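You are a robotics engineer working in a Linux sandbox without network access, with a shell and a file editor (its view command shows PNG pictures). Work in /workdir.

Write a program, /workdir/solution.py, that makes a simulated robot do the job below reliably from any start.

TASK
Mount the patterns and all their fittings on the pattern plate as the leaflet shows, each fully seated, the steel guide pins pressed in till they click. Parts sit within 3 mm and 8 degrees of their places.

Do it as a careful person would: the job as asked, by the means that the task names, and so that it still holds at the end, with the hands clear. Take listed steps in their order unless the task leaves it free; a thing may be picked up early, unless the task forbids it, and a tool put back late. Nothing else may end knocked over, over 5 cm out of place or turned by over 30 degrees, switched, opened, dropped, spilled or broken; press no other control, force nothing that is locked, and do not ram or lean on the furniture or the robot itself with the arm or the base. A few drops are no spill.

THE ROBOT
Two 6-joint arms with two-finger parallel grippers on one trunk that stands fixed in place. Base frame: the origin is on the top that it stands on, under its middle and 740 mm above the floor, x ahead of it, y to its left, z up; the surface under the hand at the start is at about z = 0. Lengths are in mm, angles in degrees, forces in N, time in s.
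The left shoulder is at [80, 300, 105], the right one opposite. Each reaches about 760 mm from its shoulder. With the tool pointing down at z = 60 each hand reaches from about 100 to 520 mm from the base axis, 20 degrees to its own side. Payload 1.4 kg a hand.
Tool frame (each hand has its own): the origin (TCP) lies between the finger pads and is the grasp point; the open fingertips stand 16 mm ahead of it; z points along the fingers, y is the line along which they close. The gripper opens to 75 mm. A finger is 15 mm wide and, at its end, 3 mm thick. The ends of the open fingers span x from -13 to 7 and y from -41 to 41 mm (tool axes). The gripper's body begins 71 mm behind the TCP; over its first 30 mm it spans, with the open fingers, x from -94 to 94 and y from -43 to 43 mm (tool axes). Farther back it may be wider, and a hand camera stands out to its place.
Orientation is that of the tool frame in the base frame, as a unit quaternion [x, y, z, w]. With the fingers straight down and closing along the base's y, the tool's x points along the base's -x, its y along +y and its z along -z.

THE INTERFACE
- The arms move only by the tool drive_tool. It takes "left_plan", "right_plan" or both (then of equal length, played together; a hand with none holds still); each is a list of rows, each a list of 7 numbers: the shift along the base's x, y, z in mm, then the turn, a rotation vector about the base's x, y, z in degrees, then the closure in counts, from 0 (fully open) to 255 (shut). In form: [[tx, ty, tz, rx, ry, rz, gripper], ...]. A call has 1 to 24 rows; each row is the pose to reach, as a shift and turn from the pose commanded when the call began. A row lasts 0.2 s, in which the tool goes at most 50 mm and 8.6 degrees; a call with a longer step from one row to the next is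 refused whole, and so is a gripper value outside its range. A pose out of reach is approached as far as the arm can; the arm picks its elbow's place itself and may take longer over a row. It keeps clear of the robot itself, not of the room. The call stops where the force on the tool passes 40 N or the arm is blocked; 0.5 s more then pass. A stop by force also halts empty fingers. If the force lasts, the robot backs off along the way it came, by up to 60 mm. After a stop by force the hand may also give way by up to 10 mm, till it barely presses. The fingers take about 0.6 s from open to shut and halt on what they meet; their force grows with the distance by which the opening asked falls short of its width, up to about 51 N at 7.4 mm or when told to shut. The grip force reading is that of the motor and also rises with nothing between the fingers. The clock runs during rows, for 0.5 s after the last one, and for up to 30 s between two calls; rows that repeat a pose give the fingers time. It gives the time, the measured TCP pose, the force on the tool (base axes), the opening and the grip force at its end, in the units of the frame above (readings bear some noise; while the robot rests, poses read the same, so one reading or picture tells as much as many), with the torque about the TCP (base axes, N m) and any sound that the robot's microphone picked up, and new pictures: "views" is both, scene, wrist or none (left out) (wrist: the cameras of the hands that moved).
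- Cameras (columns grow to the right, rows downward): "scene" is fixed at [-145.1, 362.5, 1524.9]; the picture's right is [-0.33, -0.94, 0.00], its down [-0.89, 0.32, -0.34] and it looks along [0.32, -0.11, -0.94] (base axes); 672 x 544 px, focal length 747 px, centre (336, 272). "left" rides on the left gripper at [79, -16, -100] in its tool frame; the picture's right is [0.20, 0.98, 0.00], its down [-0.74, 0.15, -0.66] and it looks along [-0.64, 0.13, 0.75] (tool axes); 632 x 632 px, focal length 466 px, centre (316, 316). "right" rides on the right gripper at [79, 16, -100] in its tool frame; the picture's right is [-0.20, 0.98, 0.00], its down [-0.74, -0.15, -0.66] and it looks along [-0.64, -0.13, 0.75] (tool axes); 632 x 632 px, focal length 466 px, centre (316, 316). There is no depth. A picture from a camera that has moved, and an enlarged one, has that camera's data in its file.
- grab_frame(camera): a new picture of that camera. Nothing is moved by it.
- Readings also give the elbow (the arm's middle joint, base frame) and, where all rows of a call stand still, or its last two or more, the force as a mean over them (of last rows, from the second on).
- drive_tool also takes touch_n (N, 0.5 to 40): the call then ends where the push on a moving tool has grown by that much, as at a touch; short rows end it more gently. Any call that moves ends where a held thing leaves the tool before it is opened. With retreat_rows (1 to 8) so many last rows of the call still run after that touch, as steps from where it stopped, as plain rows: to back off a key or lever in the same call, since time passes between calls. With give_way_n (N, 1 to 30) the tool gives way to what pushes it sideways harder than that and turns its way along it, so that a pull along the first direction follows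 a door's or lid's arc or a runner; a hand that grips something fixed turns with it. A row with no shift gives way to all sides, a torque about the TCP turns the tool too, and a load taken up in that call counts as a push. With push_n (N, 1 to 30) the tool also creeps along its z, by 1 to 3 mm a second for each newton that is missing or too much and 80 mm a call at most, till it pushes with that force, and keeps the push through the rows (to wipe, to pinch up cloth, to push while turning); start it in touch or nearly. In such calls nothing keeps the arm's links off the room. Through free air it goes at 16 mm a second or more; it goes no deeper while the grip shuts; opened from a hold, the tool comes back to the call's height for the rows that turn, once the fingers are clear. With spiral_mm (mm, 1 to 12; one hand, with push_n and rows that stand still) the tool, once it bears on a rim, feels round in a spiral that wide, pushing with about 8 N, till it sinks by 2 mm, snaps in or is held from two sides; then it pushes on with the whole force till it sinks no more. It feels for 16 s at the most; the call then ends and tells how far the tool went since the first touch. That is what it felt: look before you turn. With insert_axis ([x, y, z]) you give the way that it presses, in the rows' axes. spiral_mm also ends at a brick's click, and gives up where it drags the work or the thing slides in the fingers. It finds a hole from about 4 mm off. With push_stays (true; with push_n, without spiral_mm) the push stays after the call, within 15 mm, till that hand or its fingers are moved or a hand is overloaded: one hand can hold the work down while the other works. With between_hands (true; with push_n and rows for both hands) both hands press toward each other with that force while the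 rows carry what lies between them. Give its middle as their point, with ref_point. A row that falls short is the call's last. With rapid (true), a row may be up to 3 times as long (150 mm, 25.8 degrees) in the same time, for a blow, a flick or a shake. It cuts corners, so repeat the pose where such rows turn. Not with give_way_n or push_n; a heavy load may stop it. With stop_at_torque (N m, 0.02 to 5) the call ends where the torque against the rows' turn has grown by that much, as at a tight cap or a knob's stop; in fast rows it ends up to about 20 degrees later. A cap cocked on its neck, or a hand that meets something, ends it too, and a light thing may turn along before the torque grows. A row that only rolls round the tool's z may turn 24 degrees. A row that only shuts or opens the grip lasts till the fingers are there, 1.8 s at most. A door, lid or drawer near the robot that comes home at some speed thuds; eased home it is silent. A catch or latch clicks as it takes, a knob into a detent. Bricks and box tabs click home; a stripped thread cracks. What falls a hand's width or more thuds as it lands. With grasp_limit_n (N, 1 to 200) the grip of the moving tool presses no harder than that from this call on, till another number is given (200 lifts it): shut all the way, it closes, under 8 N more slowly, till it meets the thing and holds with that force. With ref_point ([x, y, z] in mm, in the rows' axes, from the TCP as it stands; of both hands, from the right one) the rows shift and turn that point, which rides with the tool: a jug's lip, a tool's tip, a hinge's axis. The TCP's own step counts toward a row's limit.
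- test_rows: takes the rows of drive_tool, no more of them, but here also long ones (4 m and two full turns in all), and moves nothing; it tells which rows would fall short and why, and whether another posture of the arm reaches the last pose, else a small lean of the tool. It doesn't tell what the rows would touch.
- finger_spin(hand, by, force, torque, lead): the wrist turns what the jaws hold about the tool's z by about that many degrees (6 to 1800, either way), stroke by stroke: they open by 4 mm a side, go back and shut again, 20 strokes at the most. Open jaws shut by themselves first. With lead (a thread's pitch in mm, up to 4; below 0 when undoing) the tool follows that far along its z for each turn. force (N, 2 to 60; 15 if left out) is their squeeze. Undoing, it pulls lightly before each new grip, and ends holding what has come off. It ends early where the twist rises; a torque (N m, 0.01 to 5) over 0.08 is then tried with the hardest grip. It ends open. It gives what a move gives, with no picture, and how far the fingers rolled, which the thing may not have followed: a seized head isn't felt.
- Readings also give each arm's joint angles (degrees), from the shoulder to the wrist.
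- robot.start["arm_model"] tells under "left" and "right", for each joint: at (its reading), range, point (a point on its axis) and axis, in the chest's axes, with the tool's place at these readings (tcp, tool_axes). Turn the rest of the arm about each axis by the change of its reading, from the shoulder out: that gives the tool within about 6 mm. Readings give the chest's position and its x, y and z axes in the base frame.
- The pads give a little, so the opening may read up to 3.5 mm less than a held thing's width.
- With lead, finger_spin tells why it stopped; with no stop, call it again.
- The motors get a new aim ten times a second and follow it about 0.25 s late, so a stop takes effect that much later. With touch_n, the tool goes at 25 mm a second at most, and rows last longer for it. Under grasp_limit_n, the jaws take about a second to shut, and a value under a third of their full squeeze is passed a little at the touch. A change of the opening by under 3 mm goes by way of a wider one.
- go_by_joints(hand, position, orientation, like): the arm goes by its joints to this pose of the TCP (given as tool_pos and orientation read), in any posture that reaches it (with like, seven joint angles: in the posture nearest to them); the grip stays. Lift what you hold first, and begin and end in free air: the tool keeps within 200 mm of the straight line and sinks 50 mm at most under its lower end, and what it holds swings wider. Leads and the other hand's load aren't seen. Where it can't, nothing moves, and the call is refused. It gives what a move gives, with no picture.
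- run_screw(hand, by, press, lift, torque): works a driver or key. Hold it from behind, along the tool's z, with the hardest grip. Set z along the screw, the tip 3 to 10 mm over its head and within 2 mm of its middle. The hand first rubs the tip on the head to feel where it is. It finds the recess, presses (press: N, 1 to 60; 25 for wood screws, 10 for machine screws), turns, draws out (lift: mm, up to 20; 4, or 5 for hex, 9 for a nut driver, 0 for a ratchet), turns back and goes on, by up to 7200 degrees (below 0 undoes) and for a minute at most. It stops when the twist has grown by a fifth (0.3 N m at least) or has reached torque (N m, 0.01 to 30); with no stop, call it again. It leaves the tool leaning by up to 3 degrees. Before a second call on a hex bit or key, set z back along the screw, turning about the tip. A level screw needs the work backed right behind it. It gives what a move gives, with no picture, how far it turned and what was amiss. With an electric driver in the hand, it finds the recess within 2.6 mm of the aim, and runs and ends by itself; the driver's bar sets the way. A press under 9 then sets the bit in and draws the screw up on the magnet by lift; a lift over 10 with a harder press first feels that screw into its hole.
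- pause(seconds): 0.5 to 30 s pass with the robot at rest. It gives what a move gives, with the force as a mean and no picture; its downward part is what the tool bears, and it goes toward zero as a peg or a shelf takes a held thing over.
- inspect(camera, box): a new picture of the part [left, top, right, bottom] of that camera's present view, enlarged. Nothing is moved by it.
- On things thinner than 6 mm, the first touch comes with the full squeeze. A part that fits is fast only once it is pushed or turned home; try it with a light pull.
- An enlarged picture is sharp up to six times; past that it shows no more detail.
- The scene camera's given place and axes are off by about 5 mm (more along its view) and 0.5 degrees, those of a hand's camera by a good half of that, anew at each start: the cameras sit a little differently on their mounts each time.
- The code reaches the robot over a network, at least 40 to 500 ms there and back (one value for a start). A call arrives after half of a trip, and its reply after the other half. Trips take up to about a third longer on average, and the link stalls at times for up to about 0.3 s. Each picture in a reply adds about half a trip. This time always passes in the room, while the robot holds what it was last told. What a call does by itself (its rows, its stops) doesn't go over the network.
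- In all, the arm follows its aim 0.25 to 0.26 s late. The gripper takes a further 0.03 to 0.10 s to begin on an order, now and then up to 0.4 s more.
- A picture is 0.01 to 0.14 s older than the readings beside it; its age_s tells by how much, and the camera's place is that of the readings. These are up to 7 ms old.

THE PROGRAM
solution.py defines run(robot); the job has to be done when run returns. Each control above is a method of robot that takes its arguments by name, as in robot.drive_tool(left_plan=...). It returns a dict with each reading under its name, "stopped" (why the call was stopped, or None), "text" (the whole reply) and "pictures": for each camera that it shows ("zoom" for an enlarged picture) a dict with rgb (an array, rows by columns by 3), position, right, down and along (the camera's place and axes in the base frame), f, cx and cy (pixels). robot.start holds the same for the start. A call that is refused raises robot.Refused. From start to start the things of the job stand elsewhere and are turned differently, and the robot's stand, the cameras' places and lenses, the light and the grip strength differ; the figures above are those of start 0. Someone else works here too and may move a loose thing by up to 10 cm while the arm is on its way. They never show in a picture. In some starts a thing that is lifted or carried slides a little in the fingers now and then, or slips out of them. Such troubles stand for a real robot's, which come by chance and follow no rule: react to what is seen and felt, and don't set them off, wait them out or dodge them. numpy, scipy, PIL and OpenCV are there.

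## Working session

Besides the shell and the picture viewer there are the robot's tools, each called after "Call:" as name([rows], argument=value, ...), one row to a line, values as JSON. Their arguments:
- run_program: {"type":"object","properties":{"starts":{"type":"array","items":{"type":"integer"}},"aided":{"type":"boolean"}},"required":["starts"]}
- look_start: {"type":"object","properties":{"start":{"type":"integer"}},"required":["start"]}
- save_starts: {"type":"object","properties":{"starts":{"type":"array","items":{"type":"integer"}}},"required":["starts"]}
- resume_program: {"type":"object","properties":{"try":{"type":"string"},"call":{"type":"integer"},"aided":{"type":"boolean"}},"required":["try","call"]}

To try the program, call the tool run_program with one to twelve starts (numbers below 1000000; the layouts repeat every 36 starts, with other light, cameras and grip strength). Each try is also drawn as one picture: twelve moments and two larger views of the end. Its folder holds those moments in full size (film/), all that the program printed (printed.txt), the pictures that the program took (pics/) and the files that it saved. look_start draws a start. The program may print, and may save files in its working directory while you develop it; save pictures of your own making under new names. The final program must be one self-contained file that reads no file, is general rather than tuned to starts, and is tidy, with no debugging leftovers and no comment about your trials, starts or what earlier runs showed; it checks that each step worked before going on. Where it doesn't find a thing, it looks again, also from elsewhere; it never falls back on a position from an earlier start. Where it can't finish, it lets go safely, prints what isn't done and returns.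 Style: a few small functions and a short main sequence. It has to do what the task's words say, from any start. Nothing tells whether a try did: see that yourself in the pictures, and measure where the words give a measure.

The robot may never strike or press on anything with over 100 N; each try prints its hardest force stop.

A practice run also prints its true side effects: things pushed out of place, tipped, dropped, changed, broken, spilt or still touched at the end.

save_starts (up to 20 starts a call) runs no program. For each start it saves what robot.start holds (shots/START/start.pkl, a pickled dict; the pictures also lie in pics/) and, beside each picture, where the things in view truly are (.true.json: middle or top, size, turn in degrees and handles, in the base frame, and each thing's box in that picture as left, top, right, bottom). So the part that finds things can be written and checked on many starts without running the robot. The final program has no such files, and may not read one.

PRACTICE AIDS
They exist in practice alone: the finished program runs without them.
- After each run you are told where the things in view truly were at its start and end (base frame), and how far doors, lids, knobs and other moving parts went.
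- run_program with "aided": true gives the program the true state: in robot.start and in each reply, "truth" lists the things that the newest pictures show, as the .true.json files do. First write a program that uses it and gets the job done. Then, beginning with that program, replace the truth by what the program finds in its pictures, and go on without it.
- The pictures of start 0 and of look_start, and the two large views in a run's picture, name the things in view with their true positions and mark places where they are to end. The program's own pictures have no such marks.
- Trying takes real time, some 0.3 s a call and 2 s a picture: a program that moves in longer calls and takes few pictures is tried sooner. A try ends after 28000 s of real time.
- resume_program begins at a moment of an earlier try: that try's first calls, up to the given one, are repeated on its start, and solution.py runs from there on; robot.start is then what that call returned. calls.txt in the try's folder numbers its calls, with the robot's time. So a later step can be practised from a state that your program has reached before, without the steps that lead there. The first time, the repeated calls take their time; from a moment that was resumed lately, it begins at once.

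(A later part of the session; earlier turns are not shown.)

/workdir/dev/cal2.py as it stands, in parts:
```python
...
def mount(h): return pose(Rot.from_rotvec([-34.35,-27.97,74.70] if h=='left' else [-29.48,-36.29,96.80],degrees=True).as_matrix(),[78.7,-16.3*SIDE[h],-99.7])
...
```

View /workdir/v/a.png

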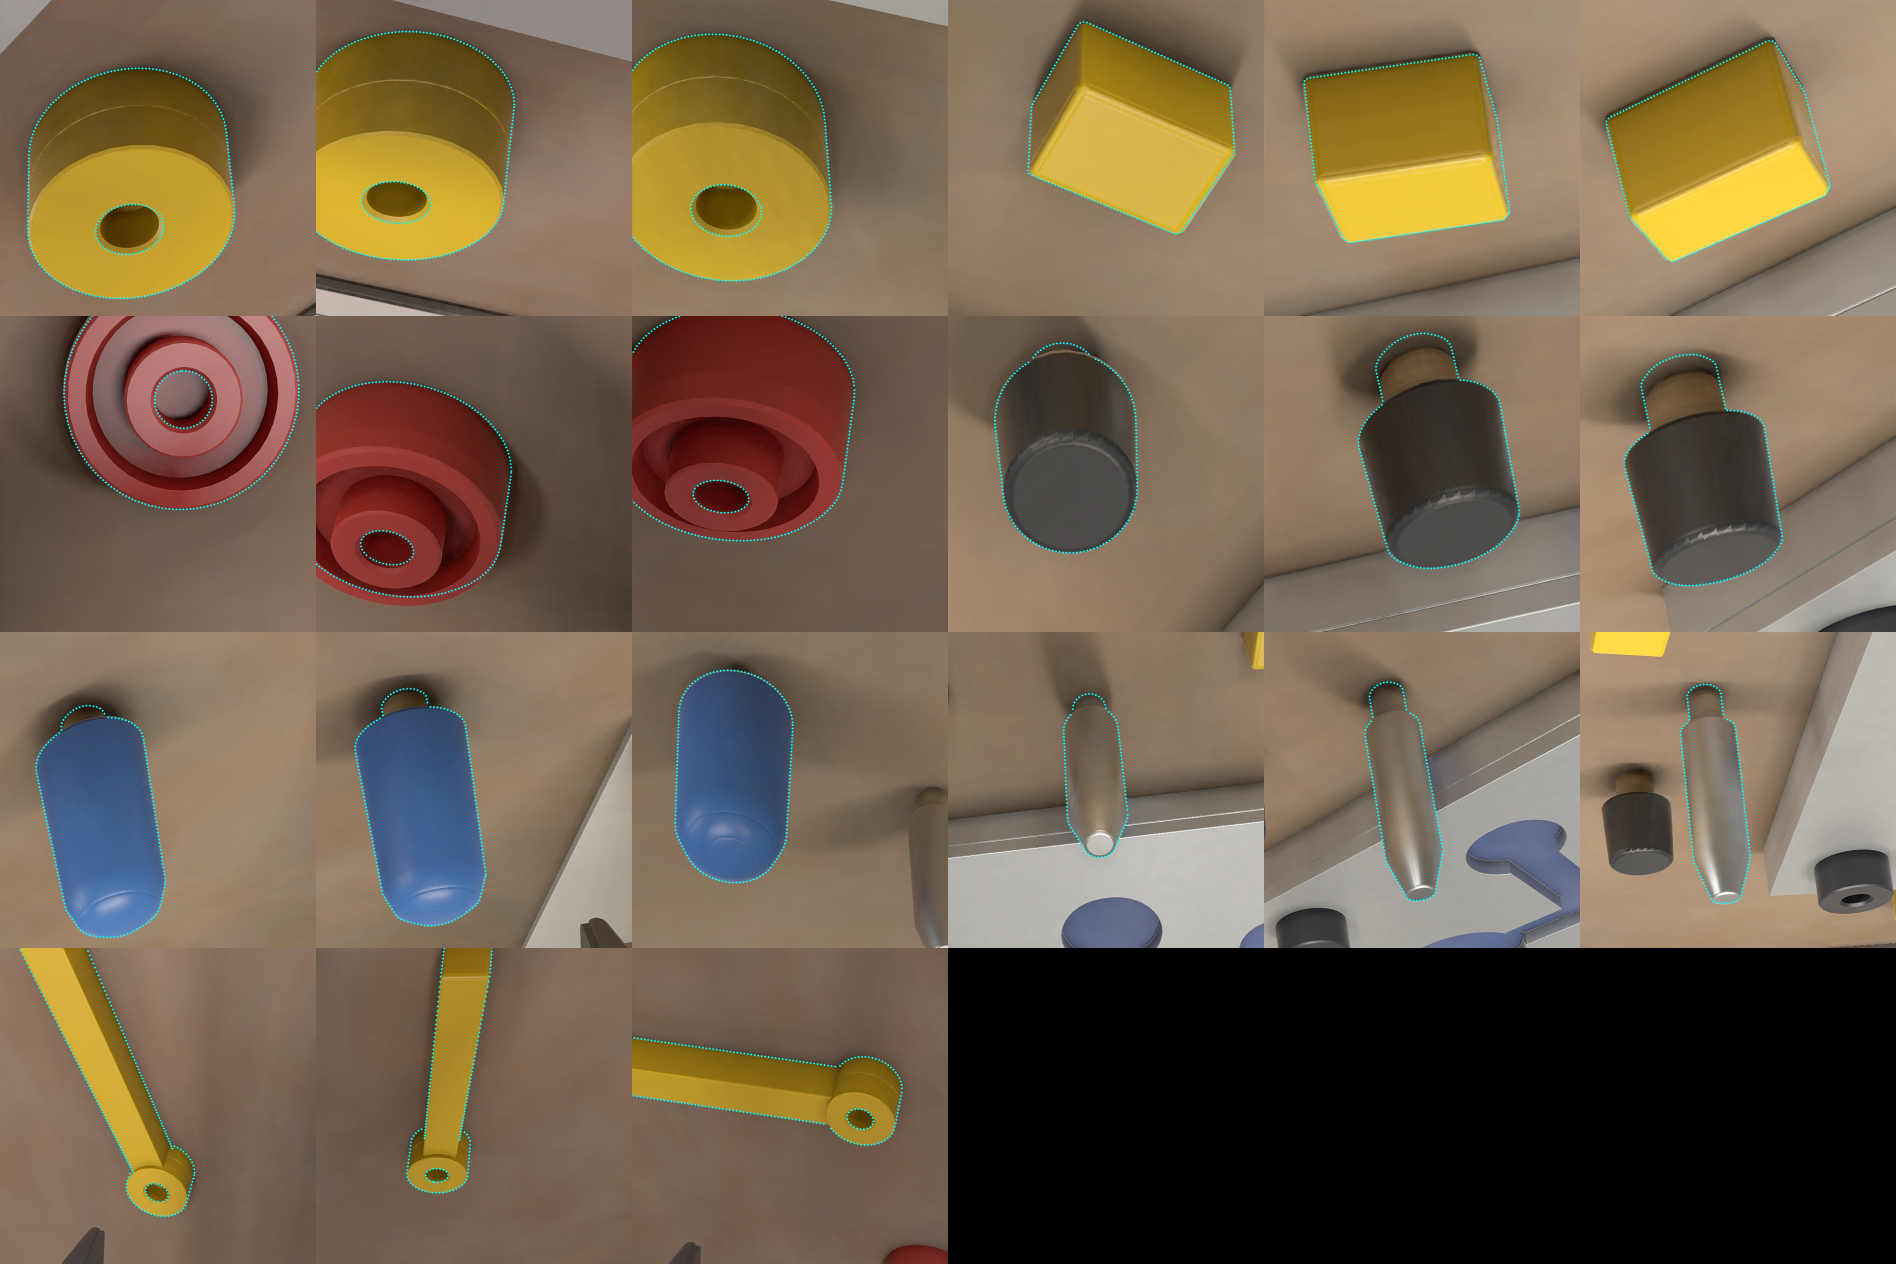

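```bash
cd /workdir; cat > dev/cover.py <<'E'
import sys; sys.path.insert(0,'/workdir/dev')
from cal2 import *
def vis(h,a,G):
    C=fk(h,a)@mount(h); q=(G-C[:3,3])@C[:3,:3]; u=316+466*q[:,:2]/np.maximum(q[:,2:],1)
    if h=='right': u[:,0]=632-u[:,0]
    m=np.ones((632,632),np.uint8)
    cv2.fillPoly(m,[np.array([[0,370],[180,215],[200,235],[125,600],[410,555],[425,290],[455,270],[632,490],[632,632],[0,632]])],0)
    ok=(u>15).all(1)&(u<617).all(1)&(q[:,2]>50); i=u.clip(0,631).astype(int); d=np.linalg.norm(q,axis=1)
    return ok&(m[i[:,1],i[:,0]]>0)&(d<620)&((C[2,3])/d>.5)
if __name__=='__main__':
  x,y=np.meshgrid(np.arange(-80,740,10),np.arange(-720,820,10)); G=np.c_[x.ravel(),y.ravel(),20+0*x.ravel()]
  r=np.hypot(G[:,0]-60,G[:,1]-300); need=(r>70)&(r<700)&(G[:,1]>-40)&(G[:,1]<790)
  rng=np.random.default_rng(0); C=[]
  for k in range(6000):
    a=np.array([0,rng.uniform(-30,45),rng.uniform(30,120),rng.uniform(50,82),rng.uniform(-50,50),rng.uniform(-110,110)]).round(-1)
    T=fk('left',a)
    if T[2,3]<170 or (T@[88,0,-112,1])[2]<200 or T[0,3]>520 or T[0,3]<200 or (T@[88,0,-112,1])[0]<180 or a[3]>82: continue
    Gp=np.array([[60+rr*np.cos(t),300+rr*np.sin(t),20] for rr in range(80,700,40) for t in np.radians(np.arange(-90,90,3))]); v=vis('left',a,Gp).reshape(-1,60).sum(1)*3
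    C.append((a,v))
  rr=np.arange(80,700,40); print(rr)
  for name,sel in [('near',rr<330),('far',rr>330),('all',rr>0)]:
    for a,v in sorted(C,key=lambda c:-np.minimum(c[1][sel],70).sum()-3*c[1][sel].min())[:5]: print(name,a,v,fk('left',a)[:3,3],(fk('left',a)@mount('left'))[:3,3])
E
python3 dev/cover.py
```

```text
[ 80 120 160 200 240 280 320 360 400 440 480 520 560 600 640 680]
near [   0.  -20.  110.   80.  -10. -100.] [93 78 57 84 87 87 84 57 42 24 12  6  0  0  0  0] [284.83 286.2  172.83] [299.3  195.35 261.92]
near [   0.  -20.  110.   80.  -20. -110.] [66 87 51 72 78 81 69 57 39 24 21  9  0  0  0  0] [291.97 318.02 174.99] [321.35 219.67 251.56]
near [  0. -20. 100.  80.  30. -90.] [ 24  30  30  84 102 102 105  90  81  39  33  33  33  18   6   0] [287.61 178.74 270.51] [259.94 160.44 394.2 ]
near [   0.  -20.  110.   70.   20. -100.] [18 21 24 81 96 99 93 81 39 33 30 15  0  0  0  0] [315.57 202.4  213.23] [302.72 166.33 335.44]
near [  0. -20. 110.  80. -20. -90.] [ 0 69 90 87 57 60 66 54 39 27 15  6  0  0  0  0] [277.31 315.53 171.49] [281.76 207.48 240.07]
far [   0.  -10.  100.   60.   50. -110.] [ 0  0  0  3 21 42 57 66 81 69 57 51 45 63 57 39] [366.8  146.03 303.28] [345.14 178.45 425.26]
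far [   0.    0.   80.   80.   50. -100.] [ 0  0  3 12 39 57 69 87 87 90 63 54 45 51 51 36] [368.56 144.75 334.45] [355.   173.13 458.59]
far [   0.  -20.  100.   50.   20. -110.] [ 0  0  0  0  3  9 18 45 57 69 72 75 66 54 45 33] [395.8  204.27 327.31] [333.27 174.11 434.92]
far [  0.   0.  70.  80.  40. -90.] [ 0  0  0  9 18 18 24 57 75 78 81 78 72 63 33 24] [376.26 159.4  359.26] [326.89 163.2  477.36]
far [   0.  -20.  100.   60.   40. -100.] [ 0  0  0  6 12 18 45 63 75 78 81 81 75 39 27 27] [337.97 159.91 326.68] [280.79 166.79 441.06]
all [  0. -30. 100.  80.  10. -80.] [ 0 51 96 54 48 66 75 75 81 78 63 42 27 24 15  0] [266.21 228.45 270.59] [212.21 166.65 368.89]
all [  0. -20.  90.  80.  10. -90.] [ 0 39 48 39 36 75 81 84 84 75 63 48 30 21 21  9] [314.48 227.79 293.95] [272.67 167.6  398.97]
all [   0.    0.   80.   80.   50. -100.] [ 0  0  3 12 39 57 69 87 87 90 63 54 45 51 51 36] [368.56 144.75 334.45] [355.   173.13 458.59]
all [  0. -20. 100.  80.  10. 110.] [ 0  0 66 48 30 57 69 75 78 72 60 51 36 27 21  6] [318.49 311.84 229.68] [300.53 407.47 312.93]
all [  0. -20. 100.  80.  -0.  90.] [ 0  0 48 69 30 42 57 66 72 75 75 57 45 24 21  9] [302.75 344.   228.9 ] [253.34 422.7  317.02]
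```

```bash
cd /workdir; ls -la . dev runs shots | head -100; cat solution.py; cat dev/kin.py
```

```text
.:
total 40
drwxr-xr-x  8 agent agent 4096 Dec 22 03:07 .
drwxr-xr-x 22 root  root  4096 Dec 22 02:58 ..
drwxr-xr-x  3 agent agent 4096 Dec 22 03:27 dev
-rw-r--r--  1 agent agent  525 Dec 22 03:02 mont.py
drwxr-xr-x  2 agent agent 4096 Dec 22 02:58 pics
drwxr-xr-x 10 agent agent 4096 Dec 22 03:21 runs
drwxr-xr-x 26 agent agent 4096 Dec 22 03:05 shots
-rw-r--r--  1 agent agent 2160 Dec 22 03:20 solution.py
drwxr-xr-x  3 agent agent 4096 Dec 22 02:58 start0
drwxr-xr-x  2 agent agent 4096 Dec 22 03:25 v

dev:
total 52
drwxr-xr-x 3 agent agent 4096 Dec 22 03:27 .
drwxr-xr-x 8 agent agent 4096 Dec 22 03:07 ..
drwxr-xr-x 2 agent agent 4096 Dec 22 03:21 __pycache__
-rw-r--r-- 1 agent agent 1875 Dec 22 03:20 cal2.py
-rw-r--r-- 1 agent agent 2124 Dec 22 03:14 calfit.py
-rw-r--r-- 1 agent agent 1540 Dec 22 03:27 cover.py
-rw-r--r-- 1 agent agent  709 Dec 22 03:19 gview.py
-rw-r--r-- 1 agent agent 2050 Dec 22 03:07 kin.py
-rw-r--r-- 1 agent agent 3325 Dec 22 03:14 plate0.py
-rw-r--r-- 1 agent agent 1197 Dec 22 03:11 rec.py
-rw-r--r-- 1 agent agent 1054 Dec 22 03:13 rect.py
-rw-r--r-- 1 agent agent 7853 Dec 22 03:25 shape.py

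runs:
total 40
drwxr-xr-x 10 agent agent 4096 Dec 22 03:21 .
drwxr-xr-x  8 agent agent 4096 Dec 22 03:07 ..
drwxr-xr-x  4 agent agent 4096 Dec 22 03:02 002_start0
drwxr-xr-x  4 agent agent 4096 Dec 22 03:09 004_start0
drwxr-xr-x  4 agent agent 4096 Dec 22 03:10 005_start0
drwxr-xr-x  4 agent agent 4096 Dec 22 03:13 006_start0
drwxr-xr-x  4 agent agent 4096 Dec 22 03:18 007_start0
drwxr-xr-x  4 agent agent 4096 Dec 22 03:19 008_start7
drwxr-xr-x  4 agent agent 4096 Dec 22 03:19 009_start7
drwxr-xr-x  4 agent agent 4096 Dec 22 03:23 010_start0

shots:
total 104
drwxr-xr-x 26 agent agent 4096 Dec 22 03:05 .
drwxr-xr-x  8 agent agent 4096 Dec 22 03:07 ..
drwxr-xr-x  3 agent agent 4096 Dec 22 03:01 0
drwxr-xr-x  3 agent agent 4096 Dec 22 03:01 1
drwxr-xr-x  3 agent agent 4096 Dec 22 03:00 10
drwxr-xr-x  3 agent agent 4096 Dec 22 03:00 11
drwxr-xr-x  3 agent agent 4096 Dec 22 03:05 12
drwxr-xr-x  3 agent agent 4096 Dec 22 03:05 13
drwxr-xr-x  3 agent agent 4096 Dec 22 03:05 14
drwxr-xr-x  3 agent agent 4096 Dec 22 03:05 15
drwxr-xr-x  3 agent agent 4096 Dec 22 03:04 16
drwxr-xr-x  3 agent agent 4096 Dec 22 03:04 17
drwxr-xr-x  3 agent agent 4096 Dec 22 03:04 18
drwxr-xr-x  3 agent agent 4096 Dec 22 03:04 19
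drwxr-xr-x  3 agent agent 4096 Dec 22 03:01 2
drwxr-xr-x  3 agent agent 4096 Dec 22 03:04 20
drwxr-xr-x  3 agent agent 4096 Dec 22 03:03 21
drwxr-xr-x  3 agent agent 4096 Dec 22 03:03 22
drwxr-xr-x  3 agent agent 4096 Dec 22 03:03 23
drwxr-xr-x  3 agent agent 4096 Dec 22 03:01 3
drwxr-xr-x  3 agent agent 4096 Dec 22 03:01 4
drwxr-xr-x  3 agent agent 4096 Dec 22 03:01 5
drwxr-xr-x  3 agent agent 4096 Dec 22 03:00 6
drwxr-xr-x  3 agent agent 4096 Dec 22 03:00 7
drwxr-xr-x  3 agent agent 4096 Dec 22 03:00 8
drwxr-xr-x  3 agent agent 4096 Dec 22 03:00 9
import sys, time, pickle, os; sys.path.insert(0,'/workdir/dev')
from cal2 import *
def run(robot):
    R=Rec(robot); x=pickle.load(open('/workdir/v/cal_start0.pkl','rb')); cal={'left':x[:17],'right':x[17:34]}
    R.go('right',tool([60,-560,150],-90))
    items={'left':[('flange',[271,380,17],60),('wheel',[398,654,16],40),('bearing',[381,383,25],60),('lever',[616,411,16],58),('runner',[224,547,12],80),('runner',[496,494,12],80),('base',[509,19,13],35),('bush',[276,282,27],25)],
      'right':[('gate',[289,-127,9],24),('core',[398,-123,16],26),('core',[366,-368,16],26),('riser',[568,-170,31],42),('riser',[543,-409,31],42),('sprue',[71,-59,41],52),('guide',[346,-106,32],45),('guide',[575,-355,32],45),('rack',[400,-275,10],130),('base',[509,19,13],35)]}
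    rng=np.random.default_rng(2)
    for h in items:
        lo,hi=limits(h)
        if h=='right': R.go('left',tool([60,560,150],90))
        for name,c,rad in items[h]:
            c=np.array(c,float)
            for elev in ([65,45,35] if h=='left' or name in('rack','base') else [55,30,22]):
              for k in range(4000):
                az=rng.uniform(0,360); e=np.radians(elev+rng.uniform(-4,4)+k/200); d=np.array([np.cos(e)*np.cos(np.radians(az)),np.cos(e)*np.sin(np.radians(az)),np.sin(e)])
                cp=c+d*rng.uniform(max(200,rad*2.6),max(300,rad*3)+k/30); T=tool([0,0,0],az+180+rng.uniform(-25,25),rng.uniform(-35,40)); T[:3,3]=cp-T[:3,:3]@mount(h)[:3,3]
                a=ik(h,T)
                if a is None or (a<lo+4).any() or (a>hi-4).any() or T[2,3]<(125 if h=='right' else 100) or cp[2]<130 or T[0,3]>490 or cp[0]>490 or a[1]<-30 or np.hypot(*T[:2,3])<200 or np.hypot(*cp[:2])<160: continue
                C=truecam(h,a,cal[h]); q=np.linalg.inv(C)@np.r_[c,1]; u=316+466*q[:2]/q[2]; w=466*rad/q[2]
                if u[0]-w<10 or u[0]+w>620 or u[1]-w<10 or u[1]+w>(270 if w>100 or abs(u[0]-316)>30 else 420): continue
                if R.go(h,T):
                    C=truecam(h,ik(h,read(R.last,h)),cal[h]); q=np.linalg.inv(C)@np.r_[c,1]; u=316+466*q[:2]/q[2]
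                    R.shot(h,np.clip([u[0]-w,u[1]-w,u[0]+w,u[1]+w],0,632),tag=(name,c)); break
    R.save()
import numpy as np
from scipy.spatial.transform import Rotation as Rot
SIDE={'left':1,'right':-1}
def rx(a):
    c,s=np.cos(np.radians(a)),np.sin(np.radians(a)); return np.array([[1,0,0],[0,c,-s],[0,s,c]])
def ry(a):
    c,s=np.cos(np.radians(a)),np.sin(np.radians(a)); return np.array([[c,0,s],[0,1,0],[-s,0,c]])
def rz(a):
    c,s=np.cos(np.radians(a)),np.sin(np.radians(a)); return np.array([[c,-s,0],[s,c,0],[0,0,1]])
def pose(R,p):
    T=np.eye(4);T[:3,:3]=R;T[:3,3]=p;return T
def canon(hand,q):
    s=SIDE[hand]; return np.array([-s*q[0],q[1],q[3],q[4],-s*(q[5]-90),-s*q[6]],float)
def uncanon(hand,a):
    s=SIDE[hand]; return [float(x) for x in [-s*a[0],a[1],0,a[2],a[3],90-s*a[4],-s*a[5]]]
def chain(hand,a):
    R1=rz(a[0]); b=np.array([60,300*SIDE[hand],0.]); sh=b+R1@[20,0,105]
    R2=R1@ry(a[1]); el=sh+R2@[0,0,264]
    R3=R2@ry(a[2]); wr=el+R3@[-60,0,245]
    R4=R3@ry(a[3]); w=wr+R4@[0,0,74]
    R5=R4@rx(a[4]); R=R5@rz(a[5])
    return [b,sh,el,wr,w,w],[R1[:,2],R1[:,1],R1[:,1],R1[:,1],R4[:,0],R[:,2]],pose(R,w+R@[44,0,166.3])
def fk(hand,a): return chain(hand,a)[2]
def limits(hand):
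    lo=np.array([-173 if hand=='left' else -148,-88,2,-88,-88,-118.]); hi=np.array([148 if hand=='left' else 173,118,175,88,88,118.]); return lo,hi
def ik(hand,T):
    R=T[:3,:3]; w=T[:3,3]-R@[44,0,166.3]-[60,300*SIDE[hand],105]
    yaw=np.degrees(np.arctan2(w[1],w[0])); M=rz(-yaw)@R
    b5=np.degrees(np.arcsin(-M[1,2])); pit=np.degrees(np.arctan2(M[0,2],M[2,2]))%360; b6=np.degrees(np.arctan2(M[1,0],M[1,1]))
    r=np.hypot(w[0],w[1])-20-74*np.sin(np.radians(pit)); z=w[2]-74*np.cos(np.radians(pit))
    L2=np.hypot(60,245); d=np.hypot(r,z); c=(d*d-264**2-L2**2)/(2*264*L2)
    if abs(c)>1: return None
    e=np.arccos(c); q2=np.degrees(np.arctan2(r,z)-np.arctan2(L2*np.sin(e),264+L2*np.cos(e))); q3=np.degrees(e+np.arctan2(60,245))
    return np.array([yaw,q2,q3,pit-q2-q3,b5,b6])
def tool(p,yaw=0,tilt=0): return pose(rz(yaw)@ry(180-tilt),p)
def read(r,hand): return pose(Rot.from_quat(r[hand+'_orientation']).as_matrix(),r[hand+'_tool_pos'])
```

```bash
cd /workdir; cat dev/rec.py dev/rect.py dev/plate0.py dev/cal2.py dev/shape.py
```

```text
import pickle
from kin import *
class Rec:
    def __init__(s,robot): s.robot=robot; s.log=[]; s.last=robot.start
    def go(s,h,T):
        a=ik(h,T); lo,hi=limits(h)
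        if a is None or (a<lo+2).any() or (a>hi-2).any(): print('unreachable',T[:3,3],a); return False
        try: s.last=s.robot.go_by_joints(hand=h,position=[float(x) for x in T[:3,3]],orientation=[float(x) for x in Rot.from_matrix(T[:3,:3]).as_quat()],like=uncanon(h,a))
        except s.robot.Refused as e: print('refused',T[:3,3],a,e); return False
        if s.last['stopped']: print('stopped',s.last['stopped'])
        return True
    def shot(s,cam,box=None,tag=None):
        r=s.robot.grab_frame(camera=cam) if box is None else s.robot.inspect(camera=cam,box=[float(b) for b in box])
        p=list(r['pictures'].values())[0]
        s.log.append(dict(cam=cam,pic=p,box=box,tag=tag,read={k:v for k,v in s.last.items() if k not in('pictures','text','arm_model')},truth=r.get('truth')))
        return r
    def save(s): pickle.dump(s.log,open('log.pkl','wb'))
def proj(p,X):
    d=np.array(X,float)-p['position']; z=d@p['along']
    return np.stack([p['cx']+p['f']*(d@p['right'])/z,p['cy']+p['f']*(d@p['down'])/z],-1)
import sys; sys.path.insert(0,'/workdir/dev')
from rec import *
import cv2
def back(p,uv,z):
    uv=np.array(uv,float); d=p['along']+np.outer((uv[...,0]-p['cx']).ravel()/p['f'],p['right'])+np.outer((uv[...,1]-p['cy']).ravel()/p['f'],p['down'])
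    return p['position']+d*((z-p['position'][2])/d[:,2])[:,None]
def rectify(p,c,yaw,z,W,H,s):
    u,v=np.meshgrid((np.arange(int(W*s))+.5)/s-W/2,H/2-(np.arange(int(H*s))+.5)/s)
    X=np.stack([u,v,0*u],-1)@rz(yaw).T+[c[0],c[1],z]
    uv=(proj(p,X)-.5).astype(np.float32)
    return cv2.remap(p['rgb'],uv[...,0],uv[...,1],cv2.INTER_CUBIC)
def grid(im,W,H,s,step=10):
    im=im.copy(); o=im.copy()
    for x in range(-int(W/2//step)*step,int(W/2)+1,step):
        cv2.line(o,(int((x+W/2)*s),0),(int((x+W/2)*s),im.shape[0]),(255,0,0) if x%50==0 else (0,255,0),1)
    for y in range(-int(H/2//step)*step,int(H/2)+1,step):
        cv2.line(o,(0,int((H/2-y)*s)),(im.shape[1],int((H/2-y)*s)),(255,0,0) if y%50==0 else (0,255,0),1)
    return cv2.addWeighted(im,.7,o,.3,0)
def save(f,im): cv2.imwrite(f,im[...,::-1])
import sys; sys.path.insert(0,'/workdir/dev')
from rect import *
from scipy.ndimage import map_coordinates, gaussian_filter1d
np.set_printoptions(precision=2,suppress=True,linewidth=200)
def hull(circles,step=1.0):
    a=np.radians(np.arange(0,360,1.0)); P=np.concatenate([np.c_[x+r*np.cos(a),y+r*np.sin(a)] for x,y,r in circles])
    return cv2.convexHull(P.astype(np.float32))[:,0].astype(float)
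def rect(x,y,w,h): return np.array([[x-w/2,y-h/2],[x+w/2,y-h/2],[x+w/2,y+h/2],[x-w/2,y+h/2]])
def sample(poly,step):
    Q=np.vstack([poly,poly[:1]]); d=np.linalg.norm(np.diff(Q,axis=0),axis=1); s=np.r_[0,np.cumsum(d)]
    t=np.arange(step/2,s[-1],step); i=np.searchsorted(s,t)-1; T=(Q[i+1]-Q[i])/d[i,None]
    return Q[i]+T*(t-s[i])[:,None],T
def shapes(g=0.85,v=None):
    v=v or dict(fl=62,wh=64,be=-55,le=-58.5,ru=148)
    S=[hull([(0,0,23+g)]),hull([(148,0,17+g)]),hull([(-148,0,17+g)]),rect(86,0,124+2*g,18+2*g),rect(-86,0,124+2*g,18+2*g),
       hull([(-78,62,26+g),(-115,62,11+g),(-41,62,11+g)]),hull([(78,64,28+g)]),rect(-78,-55,92+2*g,36+2*g),hull([(78,-58.5,22+g),(133,-58.5,12+g)])]
    return S+[rect(a*78,b*22.8,18+2*g,26+2*g) for a in(-1,1) for b in(-1,1)]
def outline(step=3):
    S=shapes(); P=[];T=[];K=[]
    for k,s in enumerate(S):
        p,t=sample(s,step); ok=np.ones(len(p),bool)
        for j,o in enumerate(S):
            if j!=k: ok&=np.array([cv2.pointPolygonTest(o.astype(np.float32),tuple(x),True)<-2.5 for x in p])
        P.append(p[ok]);T.append(t[ok]);K+= [k]*ok.sum()
    p,t=sample(rect(0,0,380,220),step*2); P.append(p);T.append(-t);K+=[-1]*len(p)
    P=np.vstack(P);T=np.vstack(T); return np.c_[P,0*P[:,0]],np.c_[T,0*T[:,0]],np.array(K)
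def campose(p): 
    R=np.array([p['right'],p['down'],p['along']]).T; U,_,V=np.linalg.svd(R); return pose(U@V,p['position'])
def expm(d): return pose(Rot.from_rotvec(d[3:]).as_matrix(),d[:3])
def pj(p,X): return np.c_[p['cx']+p['f']*X[:,0]/X[:,2],p['cy']+p['f']*X[:,1]/X[:,2]]
def fitplate(p,M,valid,P,T,K,sched=(60,40,25,15,8,5,3,3)):
    rgb=p['rgb'].astype(np.float32); g=np.log(rgb[...,1]+10); bl=np.log(rgb[...,2]+10)-np.log(rgb[...,0]+10)
    for w in sched:
        X=P@M[:3,:3].T+M[:3,3]; Tc=T@M[:3,:3].T; uv=pj(p,X); t=pj(p,X+.1*Tc)-uv; t/=np.linalg.norm(t,axis=1)[:,None]
        n=np.c_[-t[:,1],t[:,0]]
        s=np.arange(-w-2,w+2.01,.5); Q=uv[:,None]+n[:,None]*s[None,:,None]-.5
        ok=(map_coordinates(valid,[Q[...,1],Q[...,0]],order=0)[:,len(s)//2-4:len(s)//2+5].min(1)>0)&(X[:,2]>20)
        img=-cv2.GaussianBlur(np.clip(bl,.1,.4),(0,0),1.5) if w>5 else np.exp(g)
        if w>5: ok&=K>=0
        pr=map_coordinates(img,[Q[...,1],Q[...,0]],order=1,mode='nearest'); d=gaussian_filter1d(pr,1.6,axis=1,order=1)
        d[:,:4]=0;d[:,-4:]=0
        i=np.argmax(d*np.exp(-(s/w)**2/2),1).clip(1,len(s)-2); r=np.arange(len(i)); a,b,c=d[r,i-1],d[r,i],d[r,i+1]
        e=s[i]+.5*np.clip(.5*(a-c)/(a-2*b+c-1e-9),-1,1); ok&=b>(0.008 if w>5 else 2)
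        J=p['f']/X[:,2:]*np.c_[n,-(n*X[:,:2]).sum(1)/X[:,2]]; J=np.c_[J,np.cross(X,J)]
        x=np.zeros(6)
        for sc in (w,w/2,w/4,max(w/8,.3),max(w/8,.3)):
            W=ok/(1+((e-J@x)/sc)**2)**2; H=J.T@(J*W[:,None]); Pr=np.diag([1e-2]*3+[1e3]*3)*(w/3)**2*(1 if w>5 else 0.01)
            x=np.linalg.solve(H+Pr,J.T@(W*e))
        M=expm(x)@M
    res=e-J@x
    return M,res,ok,uv,H,n
import sys; sys.path.insert(0,'/workdir/dev')
from plate0 import *
from calfit import logm
from scipy.optimize import least_squares
D2R=np.array([1,1,1]+[np.pi/180]*3)
def truetool(h,a,c):
    B=pose(np.eye(3),[60,300*SIDE[h],0]); return B@expm(c[:6]*D2R)@np.linalg.inv(B)@fk(h,a+np.r_[0,c[6:11]])
def mount(h): return pose(Rot.from_rotvec([-34.35,-27.97,74.70] if h=='left' else [-29.48,-36.29,96.80],degrees=True).as_matrix(),[78.7,-16.3*SIDE[h],-99.7])
def truecam(h,a,c): return truetool(h,a,c)@mount(h)@expm(c[11:17]*D2R)
if __name__=='__main__':
  P,T,K=outline(); obs=[]
  W=pose(rz(-90),[359,125,20])
  for h,f in [('left','runs/006_start0'),('right','runs/007_start0')]:
    cal=[l for l in pickle.load(open(f+'/log.pkl','rb')) if l['tag']=='cal']
    mx=np.percentile([l['pic']['rgb'].max(-1) for l in cal],85,axis=0)
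    valid=cv2.erode((mx>85).astype(np.uint8),np.ones((9,9))); valid[450:]=0
    for l in cal:
        p=l['pic']; C=campose(p); M,res,ok,uv,H,n=fitplate(p,np.linalg.inv(C)@W,valid,P,T,K); good=ok&(abs(res)<1)
        if good.sum()>.8*ok.sum(): obs.append((h,ik(h,read(l['read'],h)),M,np.linalg.inv(read(l['read'],h))@C))
    print(h,len(obs),logm(obs[-1][3]), np.std([logm(o[3]) for o in obs if o[0]==h],0)/D2R)
  sig=np.r_[np.tile([2,2,2,1,1,1,2,2,3,3,3,2,2,4,.4,.4,.4],2),20,20,1,2]
  def errs(x):
    W=pose(rz(-90+x[37]),np.array([359,125,20])+x[34:37])
    return np.array([logm(np.linalg.inv(truecam(h,a,x[:17] if h=='left' else x[17:34]))@W@np.linalg.inv(M)) for h,a,M,_ in obs])
  r=least_squares(lambda x:np.r_[(errs(x)*[1,1,1,250,250,250]).ravel()/.4,x/sig],np.zeros(38),x_scale=sig,loss='soft_l1',f_scale=2)
  print(r.x[:17],r.x[17:34],r.x[34:],sep='\n'); E=errs(r.x)/D2R
  print(np.sqrt(np.diag(np.linalg.inv(r.jac.T@r.jac))))
  for h in SIDE: print(h,E[[o[0]==h for o in obs]].std(0))
  pickle.dump(r.x,open('v/cal_start0.pkl','wb'))
import sys; sys.path.insert(0,'/workdir/dev')
from cal2 import *
A=np.radians(np.arange(0,360,7.5)); U=np.c_[np.cos(A),np.sin(A)]
def solid(circles,levels):
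    c=np.array(circles,float); k=np.argmax(U@c[:,:2].T+c[:,2],1)
    if len(c)>1:
        return np.vstack([np.c_[x[:2]+U*(x[2]-i),np.full(len(U),z)] for i,z in levels for x in c])
    return np.vstack([np.c_[c[k,:2]+U*(c[k,2:]-i),np.full(len(U),z)] for i,z in levels])
def lathe(prof,x=0): return solid([(x,0,0)],[(-r,z) for r,z in prof])
def box(x,l,w,r=1.2): return [(x+a*(l/2-r),b*(w/2-r),r) for a in(-1,1) for b in(-1,1)]
def slab(c,h,b=0,t=1): return solid(c,[(b,0),(0,b+1e-3),(0,h-t),(t,h)])
def boss(x,r,z0,z1,t=1): return lathe([(r,z0),(r,z1-t),(r-t,z1)],x)
def rim(x,r,z): return np.c_[x+U[:,0]*r,U[:,1]*r,np.full(len(U),z)]
def arch(r,z0,zc,w):
    a=np.radians(np.arange(0,181,7.5)); return np.vstack([np.vstack([np.c_[rr*np.cos(a),0*a+y,zc+rr*np.sin(a)],[[rr,y,z0],[-rr,y,z0]]]) for rr,y in[(r-.7,-w/2),(r,.7-w/2),(r,w/2-.7),(r-.7,w/2)]])
SH={
 'base':(dict(h=25,t=1,b=.5,hole=7),lambda h,t,b,hole:([slab([(0,0,23)],h,b,t)],[rim(0,hole,h)]),'yellow',0),
 'gate':(dict(h=18,t=.8,b=.8,r=1.2,l=26),lambda h,t,b,r,l:([slab(box(0,18,l,r),h,b,t)],[]),'yellow',0),
 'runner':(dict(h=18,H=23,w=18,R=17,hole=7,t=.8),lambda h,H,w,R,hole,t:([slab(box(-8.5,124,w),h,.6,.8),slab([(53.5,0,R)],H,.3,t)],[rim(53.5,hole,H)]),'yellow',0),
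 'flange':(dict(h=18,R=19,r=7,hs=22,H=34,t=1,b=.5,hole=7,e=11),lambda h,R,r,hs,H,t,b,hole,e:([slab([(0,0,26),(48-e,0,e),(e-48,0,e)],h,b,t),boss(0,R,h,H),boss(37,r,h,hs),boss(-37,r,h,hs)],[rim(0,hole,H)]),'red',0),
 'wheel':(dict(h=27,R=14,H=31,t=1.5,b=.5,hole=7),lambda h,R,H,t,b,hole:([slab([(0,0,28)],h,b,t),boss(0,R,h,H)],[rim(0,hole,H)]),'red',0),
 'bearing':(dict(h=18,R=25,w=32,r=7,hs=22,x=37,H=50,b=.6),lambda h,R,w,r,hs,x,H,b:([slab(box(0,92,36),h,b,.8),arch(R,h,H-R,w),boss(x,r,h,hs),boss(-x,r,h,hs)],[]),'red',0),
 'lever':(dict(h=18,R=17,r=8,hs=24,H=31,hole=7,e=12),lambda h,R,r,hs,H,hole,e:([slab([(-22.5,0,22),(44.5-e,0,e)],h,.5,1),boss(-22.5,R,h,H),boss(32.5,r,h,hs)],[rim(-22.5,hole,H)]),'red',0),
 'core':(dict(p=6,z=10,r1=10.3,H=31,t=1,R=11.5),lambda p,z,r1,H,t,R:([lathe([(R,z),(r1,H-t),(r1-t,H)]),lathe([(p-1,0),(p,1),(p,z)])],[]),'black',1),
 'riser':(dict(p=6,z=10,r1=13.5,z1=52,r2=10,z2=59,r3=5,z3=61.3,H=62),lambda p,z,r1,z1,r2,z2,r3,z3,H:([lathe([(15,z),(r1,z1),(r2,z2),(r3,z3),(.5,H)]),lathe([(p-1,0),(p,1),(p,z)])],[]),'blue',1),
 'sprue':(dict(p=6,z=10,r1=10.5,t=1,R=13.5),lambda p,z,r1,t,R:([lathe([(R,z),(r1,81-t),(r1-t,81)]),lathe([(p-1,0),(p,1),(p,z)])],[]),'green',1),
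 'guide':(dict(p=5,z=13,z1=50,r1=4,H=64),lambda p,z,z1,r1,H:([lathe([(8,z),(8,z1),(r1,H)]),lathe([(p-1,0),(p,1),(p,z)])],[]),'steel',1),
 'bush':(dict(h=14,t=1,hole=6.3),lambda h,t,hole:([slab([(0,0,14)],h,0,t)],[rim(0,hole,h)]),'black',0),
}
def feat(c,col):
    l=np.log(c+6); r,g,b=l[...,0],l[...,1],l[...,2]
    return {'red':r-g,'yellow':g-b,'blue':b-r,'green':g-r,'black':-r,'steel':0*r}[col]
def contour(p,M,S,Rm,step):
    uv=[pj(p,s@M[:3,:3].T+M[:3,3]) for s in S+Rm]; H=[cv2.convexHull(u.astype(np.float32),returnPoints=False)[:,0] for u in uv]
    off=np.cumsum([0]+[len(s) for s in S+Rm]); out=[]
    for k,(u,h) in enumerate(zip(uv,H)):
        j=np.roll(h,-1); d=u[j]-u[h]; L=np.linalg.norm(d,axis=1)+1e-9; s=np.r_[0,np.cumsum(L)]; t=np.arange(step/2,s[-1],step); i=np.searchsorted(s,t)-1; w=(t-s[i])/L[i]
        n=np.c_[d[i,1],-d[i,0]]/L[i,None]; q=u[h[i]]+d[i]*w[:,None]; ok=np.ones(len(q),bool)
        if k<len(S):
          for m in range(len(S)):
            if m!=k: ok&=np.array([cv2.pointPolygonTest(uv[m][H[m]].astype(np.float32),tuple(x),True)<-2 for x in q])
        out.append(np.c_[h[i]+off[k],j[i]+off[k],w,n,np.full(len(q),k if k<len(S) else -1)][ok])
    return np.vstack(out)
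def pts(V,c): return V[c[:,0].astype(int)]*(1-c[:,2:3])+V[c[:,1].astype(int)]*c[:,2:3]
def measure(p,uv,n,col,w,kind):
    s=np.arange(-w-4,w+4.01,.5); Q=uv[:,None]+n[:,None]*s[None,:,None]-.5
    if 'blur' not in p: p['blur']=cv2.GaussianBlur(p['rgb'].astype(np.float32),(0,0),1)
    pr=cv2.remap(p['blur'],Q[...,0].astype(np.float32),Q[...,1].astype(np.float32),cv2.INTER_LINEAR,borderMode=cv2.BORDER_REPLICATE)
    g=np.linalg.norm(np.gradient(pr,axis=1),axis=2)/(pr.mean(2)+30)*100; f=feat(pr,col); drop=np.roll(f,6,1)-np.roll(f,-6,1)
    gate=np.clip(drop/.3,0,1) if col!='steel' else 1+0*drop; gate[kind!=0 if col in('blue','green','black') else kind<0]=1
    peak=(g>=np.roll(g,1,1))&(g>=np.roll(g,-1,1))&(abs(s)<=w)
    sc=peak*np.minimum(g,3)*gate*np.exp(-(s/w)**2); i=sc.argmax(1).clip(1,len(s)-2); r=np.arange(len(i)); a,b,c=g[r,i-1],g[r,i],g[r,i+1]
    e=s[i]+.5*np.clip(.5*(a-c)/(a-2*b+c-1e-9),-1,1)
    return e,(sc[r,i]>.3)&(uv>5).all(1)&(uv<627).all(1)
def fitshape(name,views,fixed=()):
    par,fn,col,_=SH[name]; keys=[k for k in par if k not in fixed]; nk=len(keys)
    x=np.r_[[par[k] for k in keys],np.zeros(6*len(views))]; x0=x.copy()
    def build(x): return fn(**{**par,**dict(zip(keys,x))})
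    def Mof(x,v): d=x[nk+6*v:][:6]; W=views[v][2]; return np.linalg.inv(views[v][1])@pose(np.eye(3),W[:3,3])@expm(d*D2R)@pose(W[:3,:3],[0,0,0])
    for it,w in enumerate([50,40,30,26,15,10,8,6,4,3,3]):
        S,Rm=build(x); V=np.vstack(S+Rm); data=[]
        for v,(p,C,W) in enumerate(views):
            M=Mof(x,v); c=contour(p,M,S,Rm,5); uv=pj(p,pts(V,c)@M[:3,:3].T+M[:3,3]); e,ok=measure(p,uv,c[:,3:5],col,w,c[:,5])
            if w>12: ok&=(c[:,5]==0) if SH[name][3] else c[:,5]>=0
            data.append((c[ok],(uv+e[:,None]*c[:,3:5])[ok]))
        sig=np.r_[np.full(nk,.01 if w>25 else 2),np.tile([20,20,1,.1,.1,3],len(views))]
        def f(x):
            S,Rm=build(x); V=np.vstack(S+Rm); out=[]
            for v,(c,m) in enumerate(data): M=Mof(x,v); out.append(((pj(views[v][0],pts(V,c)@M[:3,:3].T+M[:3,3])-m)*c[:,3:5]).sum(1))
            return out
        sc=max(w/5,.8)
        r=least_squares(lambda x:np.r_[np.concatenate(f(x))/sc,(x-x0)/sig],x,loss='cauchy',x_scale=sig,max_nfev=15); x=r.x
    res=f(x); print(name,{k:round(float(v),2) for k,v in zip(keys,x)},[(len(e),round(float(np.median(abs(e))),2)) for e in res])
    ims=[]
    for v,(p,C,W) in enumerate(views):
        S,Rm=build(x); M=Mof(x,v); c=contour(p,M,S,Rm,7); uv=pj(p,pts(np.vstack(S+Rm),c)@M[:3,:3].T+M[:3,3]); im=(255*(p['rgb']/255)**.7).astype(np.uint8)
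        for q in uv: cv2.circle(im,(int(q[0]*8-4),int(q[1]*8-4)),12,(0,255,255),-1,cv2.LINE_AA,3)
        ims.append(im); print('    ',x[nk+6*v:][:6])
    return ims,[Mof(x,v) for v in range(len(views))]
if __name__=='__main__':
    L=pickle.load(open('runs/010_start0/log.pkl','rb')); xc=pickle.load(open('v/cal_start0.pkl','rb')); cal={'left':xc[:17],'right':xc[17:34]}
    yaw={'flange':100,'bearing':74,'lever':152,'gate':-97}; out={}; allm=[]
    for name in (sys.argv[1:] or SH):
        views=[]; ls=[l for l in L if l['tag'][0]==name]
        for l in ls:
            h=l['cam']; p=l['pic']; a=ik(h,campose(p)@np.linalg.inv(mount(h))); C=truecam(h,a,cal[h]); c=l['tag'][1].copy()
            y=yaw.get(name,0)
            if name=='runner': y=110 if c[0]<300 else 180
            c[2]=20 if name=='bush' else 0
            c=rz(-1.5)@(c-[359,125,0])+[359-3.5,125-13.8+(0),0]
            c=c+({'bush':[0,5.5,0],'sprue':[3.3,9.6,0]}.get(name,[9,5,0] if h=='left' else [12.3,5.5,0])); c=c+(np.array([-2,-1,0]) if name=='gate' else 0); W=pose(rz(y-1.5),c); col=SH[name][2]
            views.append((p,C,W))
        ims,Ms=fitshape(name,views); out[name]=ims; allm+=[(l['cam'],l['pic'],l['tag'],M) for l,M in zip(ls,Ms)]
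    pickle.dump((out,allm),open('v/shapefit.pkl','wb'))
    ims=[cv2.resize(i,(316,316),interpolation=cv2.INTER_AREA) for n in out for i in out[n][:3]]; ims+=[ims[0]*0]*(-len(ims)%6)
    save('v/a.png',np.vstack([np.hstack(ims[i:i+6]) for i in range(0,len(ims),6)]))
```

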